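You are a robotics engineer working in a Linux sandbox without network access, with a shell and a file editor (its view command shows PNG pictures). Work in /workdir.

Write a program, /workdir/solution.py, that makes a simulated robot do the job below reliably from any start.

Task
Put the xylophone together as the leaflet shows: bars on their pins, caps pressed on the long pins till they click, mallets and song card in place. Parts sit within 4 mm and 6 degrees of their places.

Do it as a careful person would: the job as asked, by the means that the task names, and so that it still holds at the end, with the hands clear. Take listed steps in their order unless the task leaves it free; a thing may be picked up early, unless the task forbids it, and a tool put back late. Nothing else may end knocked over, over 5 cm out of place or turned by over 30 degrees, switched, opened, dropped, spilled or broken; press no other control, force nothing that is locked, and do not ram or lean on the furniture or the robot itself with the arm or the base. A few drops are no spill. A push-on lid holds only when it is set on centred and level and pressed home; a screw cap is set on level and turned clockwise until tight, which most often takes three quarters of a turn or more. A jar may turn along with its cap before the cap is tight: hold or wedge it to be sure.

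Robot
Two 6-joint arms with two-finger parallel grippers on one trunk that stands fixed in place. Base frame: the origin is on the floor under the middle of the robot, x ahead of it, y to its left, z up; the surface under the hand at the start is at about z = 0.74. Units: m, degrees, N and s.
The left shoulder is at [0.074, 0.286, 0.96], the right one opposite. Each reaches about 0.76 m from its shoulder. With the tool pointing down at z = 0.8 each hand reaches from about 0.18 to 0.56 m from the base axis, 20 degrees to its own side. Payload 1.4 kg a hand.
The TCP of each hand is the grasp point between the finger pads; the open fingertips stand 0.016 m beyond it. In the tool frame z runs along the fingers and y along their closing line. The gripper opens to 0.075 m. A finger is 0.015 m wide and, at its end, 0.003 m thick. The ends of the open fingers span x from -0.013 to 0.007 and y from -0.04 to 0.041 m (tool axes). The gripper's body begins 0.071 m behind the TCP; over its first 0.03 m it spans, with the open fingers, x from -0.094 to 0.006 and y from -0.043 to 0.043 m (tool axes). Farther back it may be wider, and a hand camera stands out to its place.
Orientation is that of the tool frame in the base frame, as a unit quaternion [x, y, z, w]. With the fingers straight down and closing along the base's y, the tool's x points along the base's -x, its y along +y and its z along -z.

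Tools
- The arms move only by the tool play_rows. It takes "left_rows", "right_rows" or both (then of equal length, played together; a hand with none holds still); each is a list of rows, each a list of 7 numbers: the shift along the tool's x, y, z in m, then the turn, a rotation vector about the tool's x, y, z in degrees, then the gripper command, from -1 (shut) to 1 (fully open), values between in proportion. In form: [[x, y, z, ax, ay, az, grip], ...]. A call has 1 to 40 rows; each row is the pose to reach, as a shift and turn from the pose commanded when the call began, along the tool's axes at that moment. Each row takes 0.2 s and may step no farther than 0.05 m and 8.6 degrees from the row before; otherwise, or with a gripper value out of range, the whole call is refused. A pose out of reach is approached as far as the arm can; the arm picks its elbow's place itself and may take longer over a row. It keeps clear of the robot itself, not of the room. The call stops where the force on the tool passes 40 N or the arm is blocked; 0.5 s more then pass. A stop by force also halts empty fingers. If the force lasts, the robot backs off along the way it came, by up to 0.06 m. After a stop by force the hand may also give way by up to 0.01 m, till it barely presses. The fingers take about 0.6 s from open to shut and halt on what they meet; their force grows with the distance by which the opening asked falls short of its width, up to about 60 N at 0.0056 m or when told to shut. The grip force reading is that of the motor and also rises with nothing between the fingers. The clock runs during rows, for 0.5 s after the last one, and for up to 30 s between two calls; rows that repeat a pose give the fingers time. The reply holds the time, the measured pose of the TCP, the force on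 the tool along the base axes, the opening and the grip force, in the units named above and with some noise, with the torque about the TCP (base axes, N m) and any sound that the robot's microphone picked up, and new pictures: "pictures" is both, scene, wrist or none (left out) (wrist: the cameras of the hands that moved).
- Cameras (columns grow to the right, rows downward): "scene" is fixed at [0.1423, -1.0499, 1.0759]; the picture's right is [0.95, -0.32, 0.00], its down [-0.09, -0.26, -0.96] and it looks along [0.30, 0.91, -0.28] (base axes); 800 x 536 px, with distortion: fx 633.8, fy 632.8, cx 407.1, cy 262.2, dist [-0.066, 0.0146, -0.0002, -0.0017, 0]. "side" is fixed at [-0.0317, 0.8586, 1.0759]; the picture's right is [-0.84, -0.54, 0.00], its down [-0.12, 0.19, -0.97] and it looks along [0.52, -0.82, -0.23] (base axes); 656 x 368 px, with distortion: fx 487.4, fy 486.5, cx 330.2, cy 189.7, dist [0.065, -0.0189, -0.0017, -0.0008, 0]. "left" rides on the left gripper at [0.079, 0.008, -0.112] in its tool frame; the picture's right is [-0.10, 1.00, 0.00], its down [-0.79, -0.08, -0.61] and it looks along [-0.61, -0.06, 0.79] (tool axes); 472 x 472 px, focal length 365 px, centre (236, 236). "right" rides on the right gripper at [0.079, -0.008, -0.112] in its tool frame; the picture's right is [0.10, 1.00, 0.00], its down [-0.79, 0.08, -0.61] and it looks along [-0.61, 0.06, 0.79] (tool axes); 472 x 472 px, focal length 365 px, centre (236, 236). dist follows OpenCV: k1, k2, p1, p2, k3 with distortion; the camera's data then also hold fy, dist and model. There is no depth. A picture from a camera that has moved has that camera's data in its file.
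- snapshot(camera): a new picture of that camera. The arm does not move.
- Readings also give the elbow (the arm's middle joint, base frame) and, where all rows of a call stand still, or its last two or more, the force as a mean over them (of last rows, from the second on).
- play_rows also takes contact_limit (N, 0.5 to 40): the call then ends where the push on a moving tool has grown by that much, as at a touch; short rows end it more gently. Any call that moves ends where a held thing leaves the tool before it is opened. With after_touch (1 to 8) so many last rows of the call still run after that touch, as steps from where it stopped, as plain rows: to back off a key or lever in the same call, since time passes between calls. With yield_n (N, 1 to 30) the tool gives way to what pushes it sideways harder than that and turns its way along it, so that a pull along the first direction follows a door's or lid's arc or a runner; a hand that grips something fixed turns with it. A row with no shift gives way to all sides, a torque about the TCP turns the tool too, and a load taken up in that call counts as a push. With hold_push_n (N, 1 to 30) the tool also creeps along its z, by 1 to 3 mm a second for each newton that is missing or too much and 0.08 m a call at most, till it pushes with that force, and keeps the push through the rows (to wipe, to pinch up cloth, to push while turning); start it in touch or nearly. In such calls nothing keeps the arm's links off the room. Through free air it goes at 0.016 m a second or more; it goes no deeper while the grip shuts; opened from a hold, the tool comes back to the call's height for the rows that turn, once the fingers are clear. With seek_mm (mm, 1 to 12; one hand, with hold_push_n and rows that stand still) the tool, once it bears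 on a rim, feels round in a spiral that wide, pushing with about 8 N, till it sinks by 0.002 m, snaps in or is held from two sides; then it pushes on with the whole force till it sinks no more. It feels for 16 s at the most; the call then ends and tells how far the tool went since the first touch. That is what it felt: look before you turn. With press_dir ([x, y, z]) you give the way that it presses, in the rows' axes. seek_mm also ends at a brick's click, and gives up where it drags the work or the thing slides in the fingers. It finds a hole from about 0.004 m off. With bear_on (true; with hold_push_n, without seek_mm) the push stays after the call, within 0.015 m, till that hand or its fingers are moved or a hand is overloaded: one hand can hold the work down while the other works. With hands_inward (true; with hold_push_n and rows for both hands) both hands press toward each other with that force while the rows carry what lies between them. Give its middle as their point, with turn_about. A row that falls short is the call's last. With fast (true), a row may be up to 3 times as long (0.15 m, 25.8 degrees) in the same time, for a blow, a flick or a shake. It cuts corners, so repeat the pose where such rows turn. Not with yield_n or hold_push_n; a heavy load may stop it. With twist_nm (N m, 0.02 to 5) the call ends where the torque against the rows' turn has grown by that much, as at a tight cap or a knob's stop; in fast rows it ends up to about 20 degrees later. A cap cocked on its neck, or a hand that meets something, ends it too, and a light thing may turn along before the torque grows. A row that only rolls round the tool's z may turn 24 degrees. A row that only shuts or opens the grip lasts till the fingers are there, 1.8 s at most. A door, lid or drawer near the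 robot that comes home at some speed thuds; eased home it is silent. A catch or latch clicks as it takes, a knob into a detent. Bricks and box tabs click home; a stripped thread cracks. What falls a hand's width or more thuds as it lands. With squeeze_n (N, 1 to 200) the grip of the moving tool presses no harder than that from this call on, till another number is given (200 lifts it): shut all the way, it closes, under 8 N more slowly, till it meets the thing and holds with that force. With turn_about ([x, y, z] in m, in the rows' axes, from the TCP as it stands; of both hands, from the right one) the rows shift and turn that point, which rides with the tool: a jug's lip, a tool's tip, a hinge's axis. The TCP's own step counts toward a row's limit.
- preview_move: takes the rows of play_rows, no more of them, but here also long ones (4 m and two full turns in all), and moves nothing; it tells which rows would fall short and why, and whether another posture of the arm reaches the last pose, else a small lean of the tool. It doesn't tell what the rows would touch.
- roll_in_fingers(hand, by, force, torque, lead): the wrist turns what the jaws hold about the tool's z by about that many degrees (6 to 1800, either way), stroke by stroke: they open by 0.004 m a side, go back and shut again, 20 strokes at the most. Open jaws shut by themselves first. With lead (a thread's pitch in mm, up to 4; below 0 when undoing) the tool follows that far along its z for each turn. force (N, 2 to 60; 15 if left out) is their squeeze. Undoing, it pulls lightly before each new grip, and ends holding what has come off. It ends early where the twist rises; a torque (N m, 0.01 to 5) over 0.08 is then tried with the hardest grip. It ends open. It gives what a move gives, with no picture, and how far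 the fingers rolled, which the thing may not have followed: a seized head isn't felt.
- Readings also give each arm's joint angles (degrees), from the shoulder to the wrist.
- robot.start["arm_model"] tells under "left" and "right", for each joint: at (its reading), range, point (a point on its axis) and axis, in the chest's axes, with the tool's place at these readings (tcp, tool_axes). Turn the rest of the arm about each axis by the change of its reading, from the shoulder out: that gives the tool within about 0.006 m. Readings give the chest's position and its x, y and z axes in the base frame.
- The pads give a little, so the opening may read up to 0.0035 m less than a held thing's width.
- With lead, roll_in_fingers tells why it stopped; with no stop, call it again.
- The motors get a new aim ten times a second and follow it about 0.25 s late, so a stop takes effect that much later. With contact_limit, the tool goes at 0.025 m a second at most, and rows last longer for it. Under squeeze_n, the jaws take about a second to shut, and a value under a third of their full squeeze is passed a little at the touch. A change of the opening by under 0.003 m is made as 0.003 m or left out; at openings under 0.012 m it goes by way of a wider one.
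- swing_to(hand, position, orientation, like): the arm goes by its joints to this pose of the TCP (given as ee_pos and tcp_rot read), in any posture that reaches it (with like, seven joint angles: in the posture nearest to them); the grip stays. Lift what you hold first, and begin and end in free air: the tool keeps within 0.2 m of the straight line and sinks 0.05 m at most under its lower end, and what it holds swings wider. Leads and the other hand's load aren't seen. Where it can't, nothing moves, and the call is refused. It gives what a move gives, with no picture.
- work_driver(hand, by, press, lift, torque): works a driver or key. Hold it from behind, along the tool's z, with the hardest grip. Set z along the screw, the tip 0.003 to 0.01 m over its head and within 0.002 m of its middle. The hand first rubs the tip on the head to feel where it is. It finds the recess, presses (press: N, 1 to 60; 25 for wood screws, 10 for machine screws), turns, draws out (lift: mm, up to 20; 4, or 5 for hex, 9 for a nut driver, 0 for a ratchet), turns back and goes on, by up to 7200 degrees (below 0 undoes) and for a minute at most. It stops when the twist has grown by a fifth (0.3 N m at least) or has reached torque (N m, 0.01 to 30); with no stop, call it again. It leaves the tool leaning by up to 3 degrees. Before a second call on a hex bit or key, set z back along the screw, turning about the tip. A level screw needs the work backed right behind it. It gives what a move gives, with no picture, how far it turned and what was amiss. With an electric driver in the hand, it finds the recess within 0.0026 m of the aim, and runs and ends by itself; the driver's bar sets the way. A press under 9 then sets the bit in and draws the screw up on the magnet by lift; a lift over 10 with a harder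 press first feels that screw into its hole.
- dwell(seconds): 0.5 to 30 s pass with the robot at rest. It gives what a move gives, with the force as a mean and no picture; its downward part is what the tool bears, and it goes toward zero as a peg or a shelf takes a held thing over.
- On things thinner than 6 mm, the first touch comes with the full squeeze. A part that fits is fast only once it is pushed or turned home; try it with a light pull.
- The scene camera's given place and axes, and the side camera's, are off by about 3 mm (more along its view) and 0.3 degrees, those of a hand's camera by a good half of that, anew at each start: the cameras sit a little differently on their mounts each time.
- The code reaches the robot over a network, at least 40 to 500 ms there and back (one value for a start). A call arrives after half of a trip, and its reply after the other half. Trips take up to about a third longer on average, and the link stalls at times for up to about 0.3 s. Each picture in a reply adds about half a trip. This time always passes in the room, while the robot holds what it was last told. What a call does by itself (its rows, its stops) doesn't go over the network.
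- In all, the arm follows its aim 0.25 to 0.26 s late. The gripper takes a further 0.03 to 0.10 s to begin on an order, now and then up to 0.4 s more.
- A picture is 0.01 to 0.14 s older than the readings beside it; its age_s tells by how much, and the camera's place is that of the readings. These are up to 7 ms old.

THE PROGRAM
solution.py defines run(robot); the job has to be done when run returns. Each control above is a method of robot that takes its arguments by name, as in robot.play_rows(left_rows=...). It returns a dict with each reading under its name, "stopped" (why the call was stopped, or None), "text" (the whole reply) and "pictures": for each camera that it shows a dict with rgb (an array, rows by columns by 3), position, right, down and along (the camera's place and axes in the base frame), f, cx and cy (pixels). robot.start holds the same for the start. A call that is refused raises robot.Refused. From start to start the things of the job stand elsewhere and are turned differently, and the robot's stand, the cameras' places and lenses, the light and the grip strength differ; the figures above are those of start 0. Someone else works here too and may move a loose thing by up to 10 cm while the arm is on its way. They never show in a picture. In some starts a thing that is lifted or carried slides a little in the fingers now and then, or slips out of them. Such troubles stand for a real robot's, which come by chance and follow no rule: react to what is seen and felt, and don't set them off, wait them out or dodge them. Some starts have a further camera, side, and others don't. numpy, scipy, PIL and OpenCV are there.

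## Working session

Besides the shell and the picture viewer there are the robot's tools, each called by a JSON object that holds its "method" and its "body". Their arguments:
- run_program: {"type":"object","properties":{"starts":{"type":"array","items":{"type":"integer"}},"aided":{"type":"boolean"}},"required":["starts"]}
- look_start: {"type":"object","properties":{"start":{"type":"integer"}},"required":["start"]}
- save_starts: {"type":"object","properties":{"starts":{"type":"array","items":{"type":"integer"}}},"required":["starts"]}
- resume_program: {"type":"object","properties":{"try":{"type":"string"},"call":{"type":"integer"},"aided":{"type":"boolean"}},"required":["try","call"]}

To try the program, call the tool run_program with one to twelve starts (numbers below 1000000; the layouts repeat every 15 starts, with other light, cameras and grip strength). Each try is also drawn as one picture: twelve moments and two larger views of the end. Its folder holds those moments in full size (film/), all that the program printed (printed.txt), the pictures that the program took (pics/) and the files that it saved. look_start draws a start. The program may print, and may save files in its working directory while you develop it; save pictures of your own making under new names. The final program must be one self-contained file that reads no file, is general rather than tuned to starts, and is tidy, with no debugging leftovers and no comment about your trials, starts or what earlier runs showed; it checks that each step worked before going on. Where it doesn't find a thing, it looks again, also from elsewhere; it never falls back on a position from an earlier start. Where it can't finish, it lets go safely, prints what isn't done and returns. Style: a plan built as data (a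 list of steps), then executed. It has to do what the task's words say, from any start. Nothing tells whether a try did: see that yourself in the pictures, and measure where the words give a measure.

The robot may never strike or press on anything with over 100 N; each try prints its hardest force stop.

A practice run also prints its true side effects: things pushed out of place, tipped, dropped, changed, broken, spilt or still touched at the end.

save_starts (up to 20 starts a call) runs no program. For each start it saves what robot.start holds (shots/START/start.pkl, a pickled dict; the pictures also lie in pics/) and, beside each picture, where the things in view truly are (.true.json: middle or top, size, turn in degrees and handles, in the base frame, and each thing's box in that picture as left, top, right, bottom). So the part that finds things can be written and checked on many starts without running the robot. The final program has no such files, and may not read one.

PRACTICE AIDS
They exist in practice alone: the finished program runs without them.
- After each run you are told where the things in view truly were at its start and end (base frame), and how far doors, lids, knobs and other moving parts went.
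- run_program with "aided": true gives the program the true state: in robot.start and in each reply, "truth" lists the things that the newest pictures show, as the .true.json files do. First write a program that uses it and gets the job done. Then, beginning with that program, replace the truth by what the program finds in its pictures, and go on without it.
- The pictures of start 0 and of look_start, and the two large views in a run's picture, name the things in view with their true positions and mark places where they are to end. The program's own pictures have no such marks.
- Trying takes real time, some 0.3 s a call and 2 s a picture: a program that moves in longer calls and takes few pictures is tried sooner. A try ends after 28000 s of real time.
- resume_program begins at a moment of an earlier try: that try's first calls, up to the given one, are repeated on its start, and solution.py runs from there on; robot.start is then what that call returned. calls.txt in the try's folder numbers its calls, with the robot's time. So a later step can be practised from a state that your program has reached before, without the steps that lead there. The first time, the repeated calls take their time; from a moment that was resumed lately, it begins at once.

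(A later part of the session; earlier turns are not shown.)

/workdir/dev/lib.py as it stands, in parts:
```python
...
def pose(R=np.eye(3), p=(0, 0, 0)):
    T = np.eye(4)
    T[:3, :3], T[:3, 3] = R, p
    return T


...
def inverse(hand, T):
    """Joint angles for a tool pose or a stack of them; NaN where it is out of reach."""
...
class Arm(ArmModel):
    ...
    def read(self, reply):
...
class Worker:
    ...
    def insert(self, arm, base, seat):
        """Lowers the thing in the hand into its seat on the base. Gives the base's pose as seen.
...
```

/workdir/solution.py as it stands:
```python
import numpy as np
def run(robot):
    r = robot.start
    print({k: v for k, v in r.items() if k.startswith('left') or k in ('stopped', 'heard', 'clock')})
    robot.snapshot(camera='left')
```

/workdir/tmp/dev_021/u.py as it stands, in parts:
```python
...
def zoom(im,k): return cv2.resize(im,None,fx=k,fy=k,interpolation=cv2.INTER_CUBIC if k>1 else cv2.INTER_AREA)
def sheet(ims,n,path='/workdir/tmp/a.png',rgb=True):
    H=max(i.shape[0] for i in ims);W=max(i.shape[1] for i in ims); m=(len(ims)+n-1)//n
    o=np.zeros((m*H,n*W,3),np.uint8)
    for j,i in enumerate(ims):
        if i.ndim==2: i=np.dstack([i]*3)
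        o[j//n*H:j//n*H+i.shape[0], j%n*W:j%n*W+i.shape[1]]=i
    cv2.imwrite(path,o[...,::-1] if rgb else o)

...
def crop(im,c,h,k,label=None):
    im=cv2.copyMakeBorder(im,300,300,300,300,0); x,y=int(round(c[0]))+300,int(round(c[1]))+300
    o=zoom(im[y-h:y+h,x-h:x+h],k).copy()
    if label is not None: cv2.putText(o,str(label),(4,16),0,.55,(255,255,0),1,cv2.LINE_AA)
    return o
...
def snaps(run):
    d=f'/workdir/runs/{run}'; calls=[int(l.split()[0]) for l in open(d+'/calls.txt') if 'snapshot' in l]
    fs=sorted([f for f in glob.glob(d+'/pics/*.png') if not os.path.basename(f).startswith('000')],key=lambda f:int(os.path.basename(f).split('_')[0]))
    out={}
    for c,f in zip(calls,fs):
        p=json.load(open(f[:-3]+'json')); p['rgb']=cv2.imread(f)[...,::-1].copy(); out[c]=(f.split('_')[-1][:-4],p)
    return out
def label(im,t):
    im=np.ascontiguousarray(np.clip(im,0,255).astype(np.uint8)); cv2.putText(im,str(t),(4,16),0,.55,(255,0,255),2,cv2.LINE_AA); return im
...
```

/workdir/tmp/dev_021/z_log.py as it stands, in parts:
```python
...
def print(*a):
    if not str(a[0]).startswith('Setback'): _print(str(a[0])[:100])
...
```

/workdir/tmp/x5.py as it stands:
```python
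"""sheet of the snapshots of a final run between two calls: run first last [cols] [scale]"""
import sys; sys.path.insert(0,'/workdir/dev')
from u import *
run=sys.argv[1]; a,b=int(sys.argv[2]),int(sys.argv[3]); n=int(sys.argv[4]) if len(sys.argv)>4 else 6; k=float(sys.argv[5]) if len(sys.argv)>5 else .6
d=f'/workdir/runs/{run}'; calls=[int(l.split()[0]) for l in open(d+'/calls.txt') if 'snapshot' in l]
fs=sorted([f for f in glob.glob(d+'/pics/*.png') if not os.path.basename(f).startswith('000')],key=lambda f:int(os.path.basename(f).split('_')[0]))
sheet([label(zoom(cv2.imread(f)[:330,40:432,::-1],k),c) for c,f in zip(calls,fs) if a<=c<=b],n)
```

{"method": "resume_program", "body": {"try": "022_start114", "call": 584}}

```text
start 114: the program ran to its end; ended at 959 s after 1 calls; force stops 1, the hardest at 40 N; side effects: bp pin cap1 is still touched; picture: runs/024_start114/film.png
truly, at the start (base frame, m): xylophone frame middle [0.542, 0.135, 0.769], turned -92.0 degrees; xylophone bar middle [0.313, 0.476, 0.745], turned 142.0 degrees; xylophone bar middle [0.71, -0.153, 0.745], turned -51.0 degrees; xylophone bar middle [0.543, 0.347, 0.745], turned -94.0 degrees; xylophone bar middle [0.319, 0.014, 0.745], turned 172.0 degrees; xylophone bar middle [0.737, 0.584, 0.745], turned -166.0 degrees; xylophone bar middle [0.537, -0.189, 0.745], turned 71.0 degrees; xylophone bar middle [0.514, 0.508, 0.745], turned 22.0 degrees; xylophone bar middle [0.568, -0.094, 0.745], turned -79.0 degrees; xylophone mallet middle [0.737, -0.133, 0.757], turned 22.0 degrees; xylophone mallet middle [0.504, -0.18, 0.757], turned -170.0 degrees; song card middle [0.538, 0.638, 0.781], turned -19.0 degrees; pin cap middle [0.378, 0.37, 0.747], turned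 -82.0 degrees; pin cap middle [0.509, 0.413, 0.747], turned -40.0 degrees; pin cap middle [0.67, 0.462, 0.747], turned 173.0 degrees; pin cap middle [0.299, 0.26, 0.747], turned 114.0 degrees
truly, at the end (base frame, m): xylophone frame middle [0.449, 0.125, 0.769], turned -90.0 degrees; xylophone bar middle [0.464, 0.266, 0.781], turned 89.0 degrees; xylophone bar middle [0.465, 0.226, 0.781], turned 90.0 degrees; xylophone bar middle [0.463, 0.186, 0.781], turned -91.0 degrees; xylophone bar middle [0.463, 0.146, 0.781], turned 89.0 degrees; xylophone bar middle [0.462, 0.106, 0.781], turned 90.0 degrees; xylophone bar middle [0.462, 0.064, 0.781], turned 90.0 degrees; xylophone bar middle [0.462, 0.026, 0.781], turned 90.0 degrees; xylophone bar middle [0.461, -0.016, 0.781], turned -91.0 degrees; xylophone mallet middle [0.285, 0.119, 0.748], turned 90.0 degrees; xylophone mallet middle [0.362, -0.272, 0.748], turned 91.0 degrees; song card middle [0.538, 0.638, 0.781], turned -19.0 degrees; pin cap middle [0.378, 0.371, 0.748], turned -81.0 degrees; pin cap middle [0.504, 0.225, 0.796], turned -53.0 degrees; pin cap middle [0.433, 0.476, 0.747], turned 173.0 degrees; pin cap middle [0.299, 0.26, 0.747], turned 114.0 degrees
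{'stopped': 'stopped in row 4 (left hand): the force on the tool passed its limit at 40 N (the readings are from after the stop); the commanded pose is now the measured one', 'clock': 958.7, 'left_ee_pos': [0.3763, 0.3705, 0.7587], 'left_tcp_rot': [0.002, 0.997, 0.022, 0.069], 'left_ft_force': [0.0, 0.0, 0.2], 'left_mean force': [-1.25, -0.36, 1.38], 'left_ft_torque': [-0.02, 0.01, 0.01], 'left_opening': 0.0139, 'left_grip_force': 43.8, 'left_joint angles': [-10.7, 31.6, 0.0, 118.6, 21.7, 90.9, -10.9], 'left_elbow': [0.2149, 0.329, 1.185], "left joints allow a turn about the tool's z of": [110.0, -130.0]}
```

```bash
cd /workdir; ls runs/023_start114/pics runs/024_start114/pics; python3 - <<'EOF'
import sys; sys.path.insert(0,'/workdir/dev')
from u import *
fs=[sorted(glob.glob(f'/workdir/runs/{r}_start114/pics/*left.png'))[-1] for r in ('023','024')]
sheet([zoom(cv2.imread(f)[60:360,90:390,::-1],2.4) for f in fs],2)
EOF
```

```text
runs/023_start114/pics:
637_left.json
637_left.png

runs/024_start114/pics:
639_left.json
639_left.png
```

View /workdir/tmp/a.png

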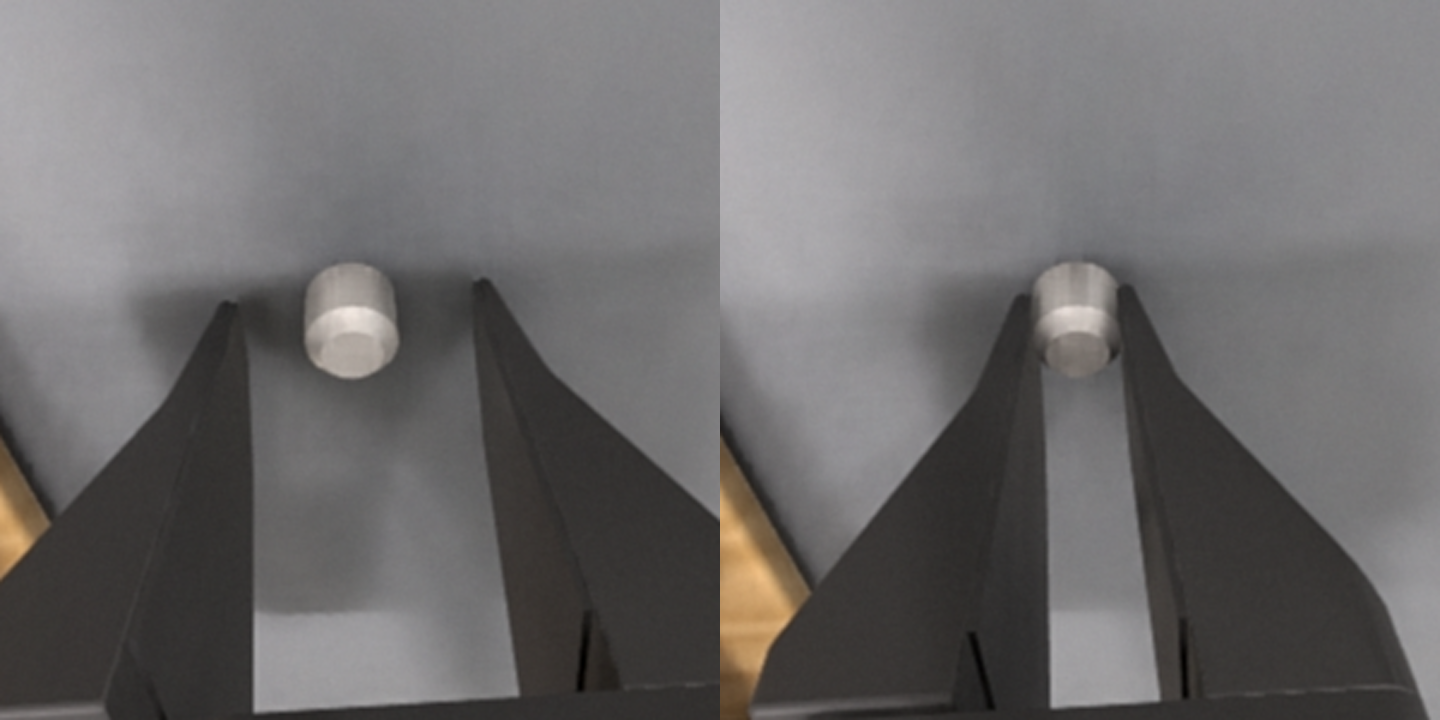

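```bash
cd /workdir; cp tmp/final_022.py solution.py; grep -H "LET GO\|EVENT\|SLID" runs/0{14,15,16,17,18,19,21}_*/notes.txt 2>/dev/null | cut -c6-170 | head -70; python3 tmp/x5.py 022_start108 906 989 6 .66;  sed -n 900,990p runs/022_start108/calls.txt | awk '{printf "%s:%s:%s ", $1,$2,substr($4,1,2)}'
```

```text
014_start58/notes.txt:460 SLID cap 5
014_start58/notes.txt:470 SLID cap 5
014_start58/notes.txt:505 SLID cap 6
014_start59/notes.txt:370 SLID teal bar
014_start59/notes.txt:372 SLID teal bar
014_start59/notes.txt:375 SLID teal bar
014_start62/notes.txt:238 EVENT stopped in row 6 (left hand): the held thing left the tool; the commanded pose is now the measured one None
014_start62/notes.txt:239 LET GO orange bar [ 0.3123 -0.1988  0.7825] 0.0
014_start62/notes.txt:525 SLID cap 2
014_start62/notes.txt:617 SLID cap 4
014_start62/notes.txt:717 SLID cap 1
014_start62/notes.txt:720 SLID cap 1
014_start65/notes.txt:393 SLID cap 4
014_start65/notes.txt:449 SLID cap 8
014_start65/notes.txt:457 SLID cap 8
014_start67/notes.txt:733 SLID mallet 2
015_start69/notes.txt:592 SLID cap 4
015_start70/notes.txt:453 SLID cap 5
015_start74/notes.txt:535 SLID cap 2
015_start74/notes.txt:566 SLID cap 5
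015_start74/notes.txt:570 SLID cap 5
015_start74/notes.txt:586 SLID cap 5
015_start74/notes.txt:1125 SLID song card
015_start80/notes.txt:238 EVENT stopped in row 5 (right hand): the force on the tool passed its limit at 40 N (the readings are from after the stop); the commanded p
015_start80/notes.txt:495 SLID cap 6
015_start80/notes.txt:528 SLID cap 6
018_start82/notes.txt:845 EVENT stopped in row 11 (right hand): the held thing left the tool; the commanded pose is now the measured one None
018_start82/notes.txt:846 LET GO mallet 2 [ 0.5362 -0.0533  0.8519] 0.0
018_start83/notes.txt:207 EVENT stopped in row 6 (left hand): the held thing left the tool; the commanded pose is now the measured one None
018_start83/notes.txt:208 LET GO orange bar [ 0.2777 -0.1317  0.7891] 0.0
018_start83/notes.txt:830 SLID mallet 1
018_start84/notes.txt:561 SLID cap 8
018_start84/notes.txt:563 SLID cap 8
018_start84/notes.txt:586 SLID cap 8
018_start85/notes.txt:798 SLID mallet 2
018_start85/notes.txt:805 SLID mallet 2
018_start87/notes.txt:229 EVENT stopped in row 5 (left hand): the held thing left the tool; the commanded pose is now the measured one None
018_start87/notes.txt:230 LET GO orange bar [ 0.4651 -0.0553  0.8156] 0.0
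018_start87/notes.txt:869 SLID mallet 2
018_start87/notes.txt:875 SLID mallet 2
018_start87/notes.txt:887 SLID mallet 2
018_start87/notes.txt:903 SLID mallet 2
018_start87/notes.txt:915 SLID mallet 2
018_start87/notes.txt:947 SLID mallet 2
018_start87/notes.txt:960 EVENT stopped in row 4 (right hand): the force on the tool passed its limit at 40 N (the readings are from after the stop); the commanded p
018_start87/notes.txt:961 LET GO mallet 2 [ 0.2903 -0.0293  0.765 ] 0.0
018_start87/notes.txt:1282 SLID mallet 2
018_start87/notes.txt:1343 SLID mallet 2
018_start87/notes.txt:1615 SLID mallet 2
018_start87/notes.txt:1921 SLID mallet 2
018_start87/notes.txt:1949 SLID mallet 2
018_start87/notes.txt:1952 SLID mallet 2
018_start87/notes.txt:1965 SLID mallet 2
018_start87/notes.txt:1971 SLID mallet 2
018_start87/notes.txt:1979 SLID mallet 2
018_start87/notes.txt:2008 SLID mallet 2
018_start87/notes.txt:2019 SLID mallet 2
018_start87/notes.txt:2025 SLID mallet 2
018_start87/notes.txt:2040 SLID mallet 2
018_start87/notes.txt:2210 SLID mallet 2
018_start88/notes.txt:786 SLID mallet 1
018_start90/notes.txt:480 SLID cap 4
018_start92/notes.txt:833 SLID song card
018_start92/notes.txt:847 SLID song card
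021_start102/notes.txt:345 EVENT stopped in row 10 (left hand): the held thing left the tool; the commanded pose is now the measured one None
021_start102/notes.txt:346 LET GO green bar [0.415  0.0554 0.8241] 0.0
021_start102/notes.txt:370 EVENT stopped in row 7 (left hand): the held thing left the tool; the commanded pose is now the measured one None
021_start102/notes.txt:371 LET GO green bar [0.4082 0.1344 0.8237] 0.0
021_start102/notes.txt:451 SLID blue bar
900:1576.2:sn 901:1581.4:pl 902:1582.9:pl 903:1583.0:sn 904:1588.5:pl 905:1590.0:pl 906:1590.2:sn 907:1592.1:pl 908:1594.1:pl 909:1595.8:pl 910:1597.5:pl 911:1599.0:pl 912:1599.1:sn 913:1601.2:pl 914:1602.8:pl 915:1603.0:sn 916:1605.1:pl 917:1605.3:sn 918:1607.2:pl 919:1608.8:pl 920:1610.5:pl 921:1612.2:pl 922:1612.3:sn 923:1614.2:pl 924:1615.9:pl 925:1617.6:pl 926:1617.7:sn 927:1619.6:pl 928:1619.7:sn 929:1621.8:pl 930:1623.3:pl 931:1625.0:pl 932:1626.4:pl 933:1627.9:pl 934:1629.8:pl 935:1634.5:pl 936:1634.7:sn 937:1638.2:pl 938:1638.4:sn 939:1643.4:pl 940:1643.5:sn 941:1646.2:pl 942:1646.4:sn 943:1648.3:pl 944:1650.3:pl 945:1652.0:pl 946:1653.7:pl 947:1655.4:pl 948:1657.2:pl 949:1658.8:pl 950:1660.3:pl 951:1660.5:sn 952:1662.5:pl 953:1664.0:pl 954:1664.1:sn 955:1666.2:pl 956:1666.4:sn 957:1668.2:pl 958:1669.9:pl 959:1671.6:pl 960:1673.2:pl 961:1674.9:pl 962:1676.6:pl 963:1676.8:sn 964:1678.6:pl 965:1680.3:pl 966:1682.0:pl 967:1683.6:pl 968:1685.3:pl 969:1687.0:pl 970:1688.7:pl 971:1690.3:pl 972:1692.0:pl 973:1693.7:pl 974:1693.9:sn 975:1695.7:pl 976:1697.4:pl 977:1697.6:sn 978:1699.8:pl 979:1701.3:pl 980:1703.2:pl 981:1704.7:pl 982:1706.2:pl 983:1708.0:pl 984:1712.6:pl 985:1712.8:sn 986:1717.6:pl 987:1717.7:sn 988:1720.9:pl 989:1721.1:sn 990:1724.5:pl 
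```

View /workdir/tmp/a.png

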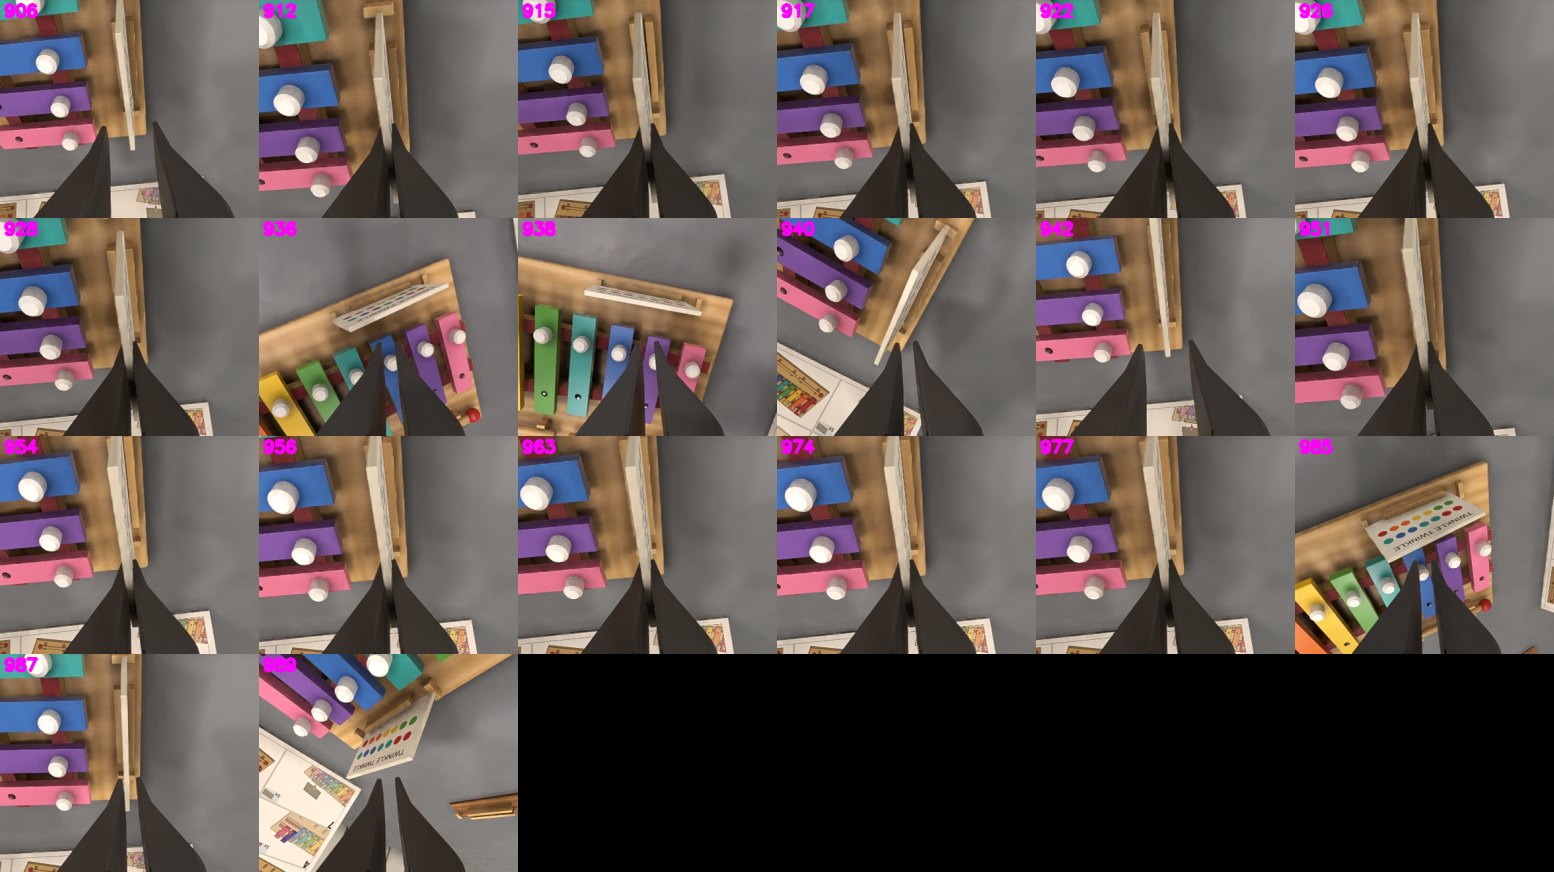

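```bash
cd /workdir; python3 - <<'EOF'
import sys; sys.path.insert(0,'/workdir/dev')
from u import *; import lib; from lib import *
S=snaps('022_start108')
for c in (857,859,864,869,872,874,878,882,886,898,900,903,906,912,915,928,942,951,977):
    h,p=S[c]; axes=np.array([p[k] for k in("right","down","along")]).T; T=pose(axes,p['position'])@inv(MOUNT[h]); print(c,h,T[:3,3],round(np.degrees(np.arccos(-T[2,2]))),inverse(h,T).round(1))
P=lambda c,x,y,h=110:label(crop(S[c][1]['rgb'],(x,y),h,1.8),c)
sheet([P(898,240,120),P(900,240,120),P(903,240,120),P(936,240,120),P(938,240,120),P(940,240,120),P(985,240,120),P(989,200,120),P(869,225,110),P(886,225,110),P(928,225,110),P(977,225,110)],4)
EOF
```

```text
857 right [0.3322 0.0441 0.869 ] 34 [ 47.9  22.5 106.7  26.2  66.3 -72.3]
859 right [0.3618 0.0657 0.8766] 29 [ 45.5  48.4  59.3  70.3  61.4 -83.5]
864 left [0.5245 0.5405 0.8639] 22 [-29.4  55.9  48.4  59.6  75.4 -33.9]
869 left [0.5237 0.5409 0.8141] 21 [-29.5  58.5  54.8  51.4  75.  -34.4]
872 left [0.4958 0.3032 0.8573] 19 [-1.2 32.3 90.9 37.7 87.1 -3.6]
874 left [0.4985 0.3031 0.8416] 20 [-1.1 33.4 93.1 33.5 87.3 -3.2]
878 left [0.4988 0.303  0.8358] 20 [-1.1 34.3 93.1 33.  87.3 -3.2]
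882 left [0.4982 0.3016 0.8356] 20 [-0.9 34.3 93.2 33.1 87.2 -3.4]
886 left [0.4978 0.3034 0.836 ] 20 [-1.2 34.2 93.1 33.3 87.2 -3.4]
898 left [0.5022 0.282  0.9039] 13 [ 11.8  51.1  51.8  82.5 101.9 -63.5]
900 left [0.4694 0.3023 0.8682] 26 [ -1.1  20.8 107.2  26.1  88.2   0.9]
903 left [0.5071 0.3439 0.8656] 25 [-18.5  50.9  64.3  77.8  68.3 108.4]
906 left [0.503  0.3036 0.8747] 9 [-1.  43.5 67.7 60.5 87.6 -3.6]
912 left [0.5023 0.3028 0.8202] 7 [-0.9 47.7 73.1 52.2 87.7 -3.4]
915 left [0.5002 0.3034 0.8592] 13 [-1.1 38.5 79.8 48.6 87.5 -3.4]
928 left [0.5012 0.3034 0.8392] 13 [-1.  40.1 81.9 44.9 87.5 -3.6]
942 left [0.515  0.3023 0.8705] 7 [-0.7 49.3 58.5 65.8 88.  -2.9]
951 left [0.5157 0.3022 0.817 ] 6 [-0.7 52.5 65.  56.6 88.  -3.5]
977 left [0.5192 0.3019 0.8377] 11 [-0.7 46.3 71.3 51.2 87.9 -3.3]
```

View /workdir/tmp/a.png

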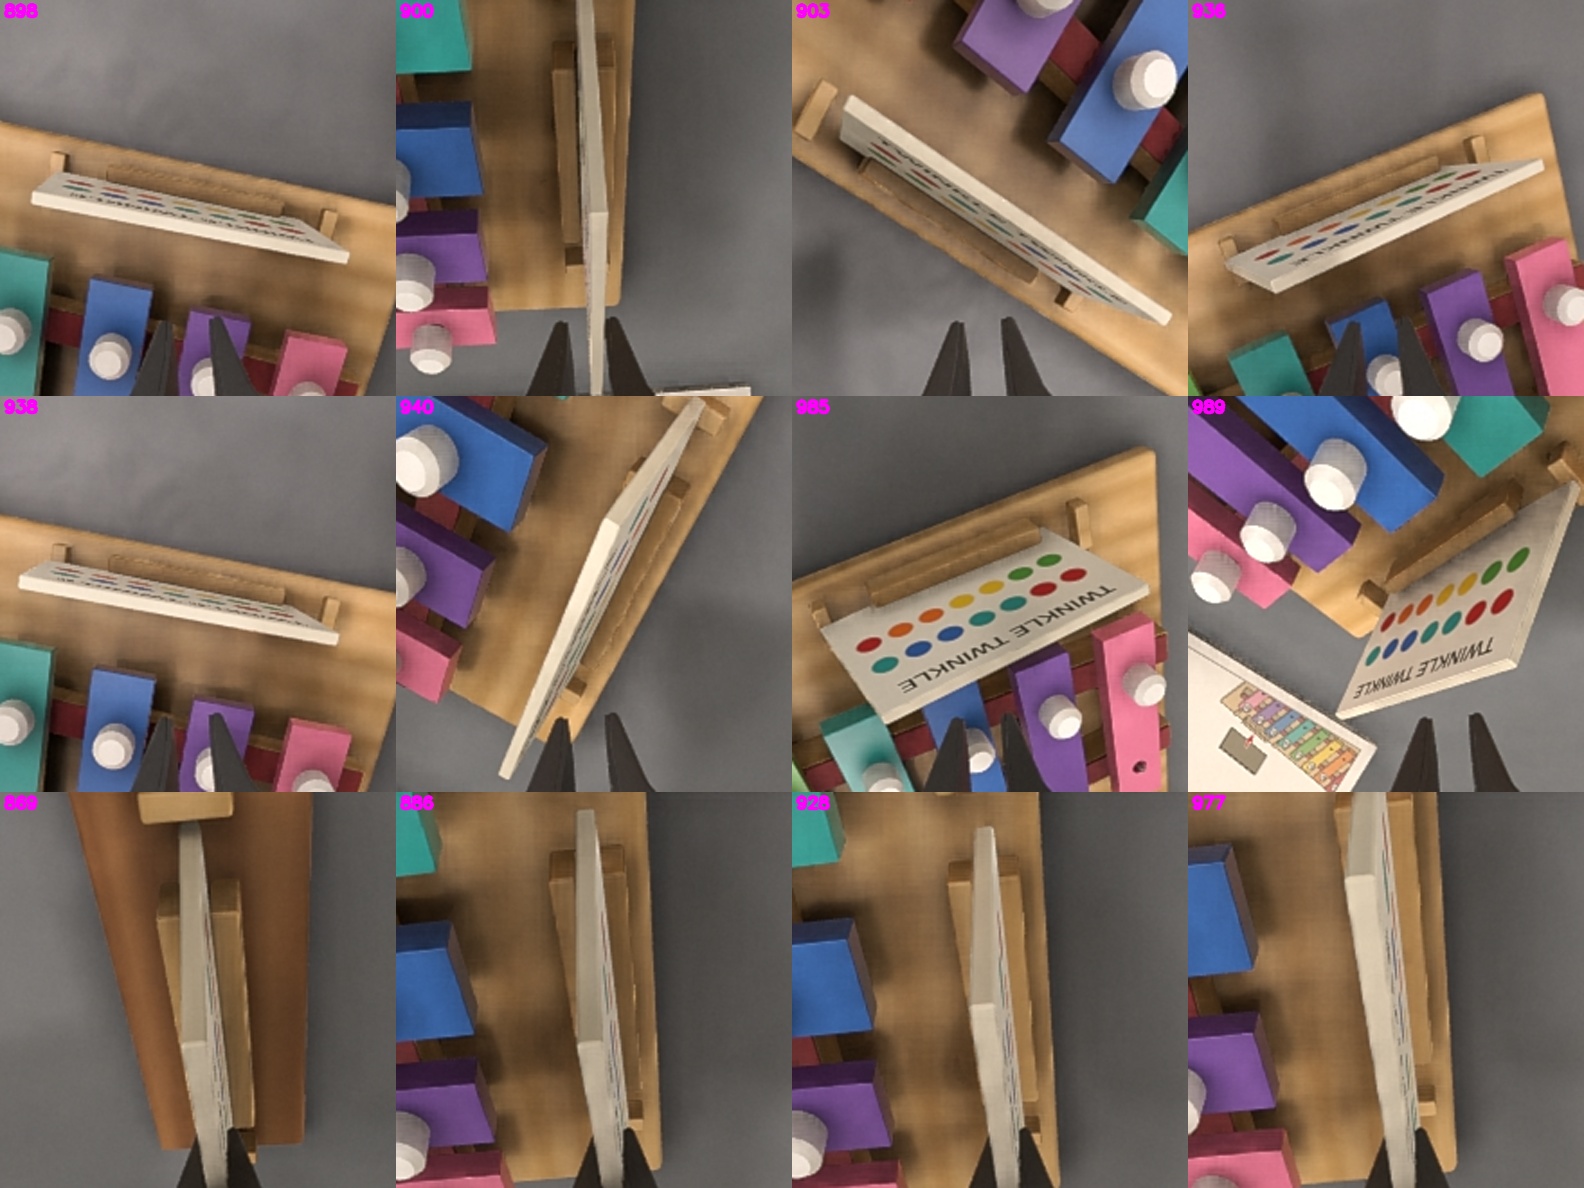

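```bash
cd /workdir; python3 - <<'EOF'
import sys; sys.path.insert(0,'/workdir/dev')
from u import *; import re
for d in sorted(glob.glob('runs/0[12][158]_*')):
    if not os.path.exists(d+'/notes.txt'): continue
    L=open(d+'/notes.txt').read().split('\n'); i=[k for k,l in enumerate(L) if 'GRASP song card' in l]
    if not i: continue
    out=[]
    for l in L[i[0]:]:
        v=re.findall(r'\[([^\]]*)\]',l); w=l.split()
        if len(w)<2: continue
        f=lambda s:[float(x) for x in s.split()]
        if w[1]=='GRASP' and 'card' in l: out.append('G t'+l.split('tilt ')[1].split()[0]+' to %.2f,%.2f'%tuple(f(v[-1])[:2]))
        if w[1]=='lowered' and out[-1][0] in 'GTL': x=f(v[-1]); out.append('L(%.1f %.1f)'%(x[0],x[2]))
        if w[1]=='TRY' and 'card' in l: x=f(v[-1]); out.append('T(%.1f %.1f p%.1f)'%(x[0],x[2],x[4]))
        if w[1]=='OFFSET' and 'card' in l: x=f(v[-1]); out.append('=> (%.1f %.1f p%.1f)'%(x[0],x[2],x[4]))
    print(d[5:],' '.join(out)[:210])
EOF
```

```text
015_start69 G t45 to 0.56,0.04 L(0.1 6.9) T(-0.6 3.2 p0.1) T(-1.0 -0.1 p0.3) => (-0.5 0.7 p-0.0)
015_start70 G t30 to 0.50,0.02 L(-1.6 5.5) T(-1.3 -0.1 p0.3) T(-1.4 -1.3 p0.3) => (-0.9 -1.1 p0.2)
015_start71 G t30 to 0.50,0.20 L(-1.5 9.0) T(-2.6 5.8 p0.6) T(-2.6 -1.0 p0.6) => (-1.6 0.2 p-0.1)
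015_start72 G t20 to 0.50,0.04 L(-0.4 8.5) T(-1.1 1.4 p0.4) T(-0.7 0.0 p0.3) => (-0.8 3.0 p-0.2) G t20 to 0.50,0.04 L(-1.2 7.4) T(-2.4 0.4 p0.6) T(-2.1 -0.4 p0.6) => (1.8 0.8 p-0.3)
015_start73 G t30 to 0.48,-0.07 L(-1.1 4.3) T(-1.6 1.0 p0.6) T(-1.4 -0.1 p0.4) => (-0.7 0.1 p-0.1)
015_start74 G t30 to 0.48,-0.07 L(-0.6 5.2) T(-1.3 1.9 p0.7) T(-1.6 0.9 p0.6) => (0.6 0.5 p-0.1)
015_start75 G t30 to 0.48,-0.05 L(-1.6 7.0) T(-1.3 3.4 p0.3) T(-1.5 2.3 p0.3) => (0.6 0.7 p-0.0)
015_start76 G t30 to 0.48,-0.05 L(-1.1 8.4) T(-1.0 4.1 p0.3) T(-0.8 1.0 p0.2) => (-0.0 0.5 p-0.2)
015_start77 G t30 to 0.51,0.09 L(-1.0 5.1) T(-1.0 2.2 p0.3) T(-0.4 -0.3 p-0.0) => (0.5 0.6 p0.1)
015_start78 G t20 to 0.50,0.30 L(-1.4 10.8) T(-4.4 6.8 p1.0) T(-2.3 3.3 p0.4) => (-7.2 5.2 p5.9) G t4 to 0.50,0.30 L(-2.5 9.8) T(-1.8 4.3 p0.3) T(-2.1 -1.5 p0.3) => (-1.7 1.2 p-0.3)
015_start79 G t51 to 0.37,0.14 L(-1.2 10.3) T(-1.1 8.7 p0.2) T(-0.3 1.9 p0.0) => (0.8 -0.7 p0.6)
015_start80 G t30 to 0.47,-0.03 G t21 to 0.47,-0.03 L(-2.4 -0.2) T(-3.9 -3.4 p0.3) T(-4.0 -4.1 p0.3) => (-1.7 0.3 p-0.3)
018_start81 G t45 to 0.53,0.13 L(-0.7 10.4) T(-1.2 0.9 p0.5) T(-0.5 -0.5 p-0.0) => (0.7 0.1 p-0.1)
018_start82 G t20 to 0.49,-0.00 L(-3.1 0.8) T(-2.9 1.7 p0.5) T(-2.8 0.9 p0.5) => (-0.2 -0.2 p-0.0)
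018_start83 G t20 to 0.48,-0.01 L(0.5 11.2) T(0.7 7.4 p-0.2) T(-0.2 3.6 p-0.1) => (-0.7 -1.7 p-0.4)
018_start85 G t30 to 0.49,0.02 L(-1.6 8.7) T(-2.1 2.0 p0.5) T(-2.0 -0.6 p0.4) => (-0.8 -0.9 p0.2)
018_start86 G t30 to 0.48,0.19 L(-2.5 7.2) T(-1.9 3.9 p0.6) T(-2.2 -0.8 p0.8) => (-1.1 -0.4 p-0.0)
018_start88 G t30 to 0.48,-0.07 L(-2.0 4.7) T(-2.0 5.4 p0.3) T(-1.4 1.4 p0.2) => (-0.1 0.5 p-0.1)
018_start89 G t30 to 0.48,-0.07 L(-1.3 8.6) T(-2.0 1.3 p0.5) T(-2.0 0.3 p0.4) => (0.5 0.4 p-0.3)
018_start90 G t30 to 0.48,-0.04 L(-2.0 7.5) T(-2.0 2.7 p0.8) T(-2.0 -1.2 p0.6) => (-0.4 -0.5 p-0.7)
018_start91 G t30 to 0.48,-0.05 L(-1.7 6.2) T(-2.1 6.8 p0.5) T(-1.7 0.1 p0.2) => (-0.1 0.7 p-0.2)
018_start92 G t30 to 0.52,0.08 L(0.5 14.7) T(1.3 12.4 p-1.2) L(1.3 15.2) T(0.4 9.4 p0.1) T(-1.5 5.3 p-0.0) L(1.5 19.2) T(1.9 18.9 p-0.1) L(-0.9 18.5) T(-0.8 18.1 p-0.1) L(1.4 13.1) T(-0.3 7.8 p0.2) T(0.4 6.7 p0.1) L(-0.3 2
021_start100 G t30 to 0.49,0.02 L(-1.3 8.2) T(-2.0 -0.4 p0.4) T(-1.8 -1.2 p0.3) => (1.6 -0.8 p-0.4)
021_start101 G t30 to 0.50,0.20 L(-2.5 7.9) T(-2.1 5.7 p0.6) T(-1.7 -1.5 p0.6) => (-1.0 0.2 p-0.0)
021_start102 G t20 to 0.50,0.04 L(-0.5 10.1) T(-0.4 10.0 p-0.0) T(-1.2 -1.7 p0.2) => (0.6 -0.2 p-0.9)
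021_start103 G t30 to 0.48,-0.06 L(-0.8 12.6) T(-0.5 12.4 p-0.0) L(-1.3 8.8) T(-1.9 3.7 p0.3) T(-1.9 -0.0 p0.3) => (-1.6 0.2 p-0.1)
021_start104 G t30 to 0.48,-0.07 L(-1.2 9.3) T(-1.5 2.8 p0.6) T(-1.8 0.2 p0.4) => (-1.0 0.4 p-0.2)
021_start93 G t20 to 0.50,0.30 L(-2.5 7.1) T(-2.4 4.4 p0.6) T(-2.9 -0.4 p0.9) => (-1.5 0.2 p0.2)
021_start94 G t51 to 0.37,0.13 L(-1.9 9.6) T(-4.1 2.7 p1.0) T(-1.9 -1.4 p0.3) => (0.4 0.8 p1.0)
021_start95 G t30 to 0.47,-0.03 L(-1.7 7.1) T(-1.5 1.2 p0.3) T(-1.7 -0.6 p0.3) => (-0.1 0.1 p-0.7)
021_start96 G t45 to 0.53,0.13 L(-0.8 7.6) T(-1.2 6.6 p0.3) T(-0.3 -1.9 p-0.0) => (-0.3 1.5 p-0.8)
021_start97 G t20 to 0.50,0.00 L(-0.6 9.2) T(-2.7 -0.9 p0.2) T(-2.5 -2.2 p0.3) => (-0.1 1.0 p-0.1)
021_start98 G t20 to 0.48,-0.01 L(-0.7 6.9) T(-1.0 2.1 p0.5) T(-1.3 0.8 p0.3) => (0.5 -0.1 p-0.3)
021_start99 G t45 to 0.56,0.04 L(-1.1 7.7) T(-2.4 0.2 p0.6) T(-1.8 -1.4 p0.4) => (-1.5 -0.2 p-0.3)
```

```bash
cd /workdir; python3 - <<'EOF'
import sys; sys.path.insert(0,'/workdir/dev')
from u import *; import re
f=lambda s:[float(x) for x in s.split()]
for d in sorted(glob.glob('runs/021_*')):
    L=open(d+'/notes.txt').read().split('\n'); out=[]; cur=None
    for l in L:
        v=re.findall(r'\[([^\]]*)\]',l); w=l.split()
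        if len(w)<2: continue
        if w[1]=='GRASP':
            cur='mallet' in l and f(v[-1])[2]>.765 and [f'\n   m{w[3]} {w[4][0]} t'+l.split('tilt ')[1].split()[0]+' to %.2f,%.2f'%tuple(f(v[-1])[:2])]
            if cur: out.append(cur)
        if cur and w[1]=='held' and v: cur.append('h%.1f'%f(v[0])[0])
        if cur and w[1]=='lowered': x=f(v[-1]); cur.append('L(%.1f %.1f)'%(x[0],x[2]))
        if cur and w[1]=='even': x=f(v[-1]); cur.append('E%.1f'%(x[0]))
        if w[1]=='OFFSET' and 'mallet' in l: x=f(v[-1]); out[-1].append('=>m%s(%.1f %.1f)'%(w[3],x[0],x[1]))
    print(d[5:],''.join(' '.join(o) for o in out))
EOF
```

```text
021_start100 
   m1 r t15 to 0.30,-0.05
   m1 r t2 to 0.30,-0.05 h0.3 h0.5 h0.5 h0.5 L(3.1 4.8) E-0.3 =>m1(-0.5 1.0)
   m2 r t22 to 0.29,0.25 h-0.6 h-0.8 h-0.8 h-0.8 h-0.8 h-0.8 L(-2.1 2.9) E-5.0 E-2.1 E0.4 =>m2(-0.0 -1.1) =>m1(-0.0 0.9) =>m2(-2.7 -0.8)
   m2 l t10 to 0.30,0.25 h0.3 h0.5 h0.5 h0.6 L(1.3 6.9) E-0.5 =>m2(-1.5 -0.2)
021_start101 
   m2 r t22 to 0.58,-0.00 h-0.3 L(-2.5 -0.3) E-1.8 E-0.8 =>m2(-0.2 0.1)
   m1 r t8 to 0.27,-0.01 h-0.0 h0.0 h-0.0 h-0.1 L(2.4 5.0) E1.1 =>m1(-0.0 0.3) =>m2(-0.5 0.1) =>m1(-0.3 0.3)
021_start102 
   m1 r t8 to 0.30,-0.03 h-0.9 h-1.3 h-1.2 h-1.3 L(1.8 6.5) E1.5 E1.3 E0.8 =>m1(0.7 -0.0)
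   m2 r t32 to 0.30,0.28 h-0.4 h-0.6 h1.0 h-0.3 h0.4 h-0.5 L(-1.8 4.9) E-3.2 E-0.8 =>m2(2.2 -0.1)
   m2 l t11 to 0.30,0.28 h-1.8 h-1.6 h-1.8 h-1.7 L(1.5 7.2) E0.4 =>m2(0.6 0.4) =>m1(0.6 -0.2) =>m2(-0.3 0.4)
021_start103 
   m1 r t8 to 0.29,-0.15 h1.2 h0.7 h0.6 h0.6 h0.6 L(2.0 6.3) E1.4 E1.5 E1.3 E0.2 =>m1(0.5 0.8)
   m2 r t12 to 0.27,0.16 h-1.4 h-1.8 h-4.4 h-0.4 h-0.4 L(-1.5 5.0) E-1.9 E-0.5 =>m2(1.7 0.1) =>m1(0.1 0.5) =>m2(3.3 0.4)
   m2 r t10 to 0.27,0.15 h-2.1 h-2.5 h0.1 h-5.0 h-4.9 L(-1.4 3.9) E-1.6 E-1.7 E-1.1 =>m2(2.6 -0.6)
   m2 r t10 to 0.27,0.16 h-0.1 h-0.1 L(-2.8 1.6) E-2.1 E-1.2 E-0.9 =>m2(0.5 -0.1)
021_start104 
   m1 r t8 to 0.28,-0.15 h-1.3 h-1.8 h-1.9 h-1.9 L(1.8 6.6) E-0.2 =>m1(1.2 0.9)
   m2 r t12 to 0.28,0.16 h0.0 h-0.0 h-0.4 h-0.2 h-0.1 L(-3.2 1.9) E-0.7 =>m2(1.0 0.5) =>m1(0.5 0.5) =>m2(0.9 0.8)
021_start93 
   m1 l t12 to 0.55,0.09 h0.2 h0.3 h0.2 h0.2 L(-3.8 0.5) E-2.8 E-2.6 E0.4 =>m1(0.6 -0.2)
   m2 r t8 to 0.25,0.12 h1.0 h0.6 h0.5 h0.5 h0.4 L(1.5 3.6) E0.1 =>m2(2.9 0.1)
   m2 l t10 to 0.25,0.12 h0.2 h0.3 h0.3 h0.2 h0.3 L(1.2 7.1) E0.6 =>m2(1.6 -0.4) =>m1(0.2 -0.7) =>m2(0.6 -0.8)
021_start94 
   m1 l t8 to 0.29,0.34 h-0.6 h-1.3 h-1.3 h-1.3 L(1.6 8.0) E2.6 E1.4 E-0.1 =>m1(0.5 0.1)
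   m2 l t12 to 0.60,0.33 h0.2 h0.4 h0.0 h0.0 h0.1 L(-4.0 -1.1) E-0.1 =>m2(0.2 -0.1) =>m1(0.8 -0.3) =>m2(-0.8 0.2)
021_start95 
   m2 r t8 to 0.28,-0.10 h-1.6 h-2.0 h-1.9 h-2.0 h-1.9 h-2.0 L(2.0 6.9) E2.1 E1.3 E0.1 =>m2(1.0 0.3)
   m1 r t12 to 0.27,0.20 h-1.1 h-0.9 h-1.2 h-0.3 h-0.3 h-0.2 L(-3.4 0.7) E-2.9 E-0.3 =>m1(4.1 0.5)
   m1 l t10 to 0.27,0.20 h0.1 h-0.0 h-0.2 h-0.2 L(0.6 8.3) E1.1 =>m1(2.1 0.7)
   m1 r t10 to 0.28,0.20 h-1.7 h-0.3 h-1.8 h-1.8 h-0.1 h0.6 L(-4.1 1.0) E-1.0 =>m1(0.3 -0.1) =>m2(-0.7 0.4) =>m1(-0.3 -0.3)
021_start96 
   m2 r t18 to 0.33,0.07 h-1.6 h-2.1 h-2.3 h-2.3 L(1.7 5.4) E0.6 =>m2(-0.3 0.1)
   m1 l t12 to 0.35,0.38 h-0.4 h-2.9 h-2.8 h-0.3 h0.2 h-0.2 L(0.1 5.3) E0.4 =>m1(0.2 0.7) =>m2(-0.6 -0.5) =>m1(0.2 0.6)
021_start97 
   m1 r t8 to 0.30,-0.07 h-0.5 h-1.1 h-1.1 h-1.2 L(2.6 6.1) E0.5 =>m1(1.3 0.9)
   m2 r t22 to 0.30,0.23 h-0.0 h0.3 h0.1 h0.2 h0.1 L(-1.3 5.5) E-2.5 E-2.5 E-1.8 E0.2 =>m2(2.5 -0.2)
   m2 l t10 to 0.30,0.23 h-0.5 h-0.1 h-0.3 h-0.3 L(1.2 7.3) E0.4 =>m2(1.1 -0.4) =>m1(1.4 1.0) =>m2(0.6 -0.5)
021_start98 
   m1 r t2 to 0.28,-0.09 h0.5 h0.5 h0.4 h0.5 L(2.1 5.0) E-1.5 E-1.4 E-1.4 E-0.4 =>m1(0.3 -0.0)
   m2 r t12 to 0.27,0.22 h-0.8 h-0.6 h-0.8 h-0.8 L(-4.1 0.4) E-3.3 E0.5 =>m2(2.6 -0.7)
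   m2 l t10 to 0.26,0.22 h-2.3 h-2.0 h-2.1 h-2.2 L(0.9 6.6) E-0.4 =>m2(1.1 -0.4) =>m1(-0.0 -0.2) =>m2(2.1 -0.7)
   m2 l t11 to 0.27,0.22 h1.4 h1.7 h1.5 h1.6 L(0.3 7.9) E-0.3 =>m2(1.2 -0.1)
021_start99 
   m1 r t8 to 0.36,-0.03 h0.3 h-0.3 h-0.4 h-0.4 L(2.3 4.8) E0.1 =>m1(0.1 -0.9)
   m2 l t8 to 0.36,0.28 h0.1 h-0.2 h-0.3 h-0.3 L(0.5 6.0) E-0.5 =>m2(0.9 -0.8) =>m1(0.2 -0.4) =>m2(0.4 -0.6)
```

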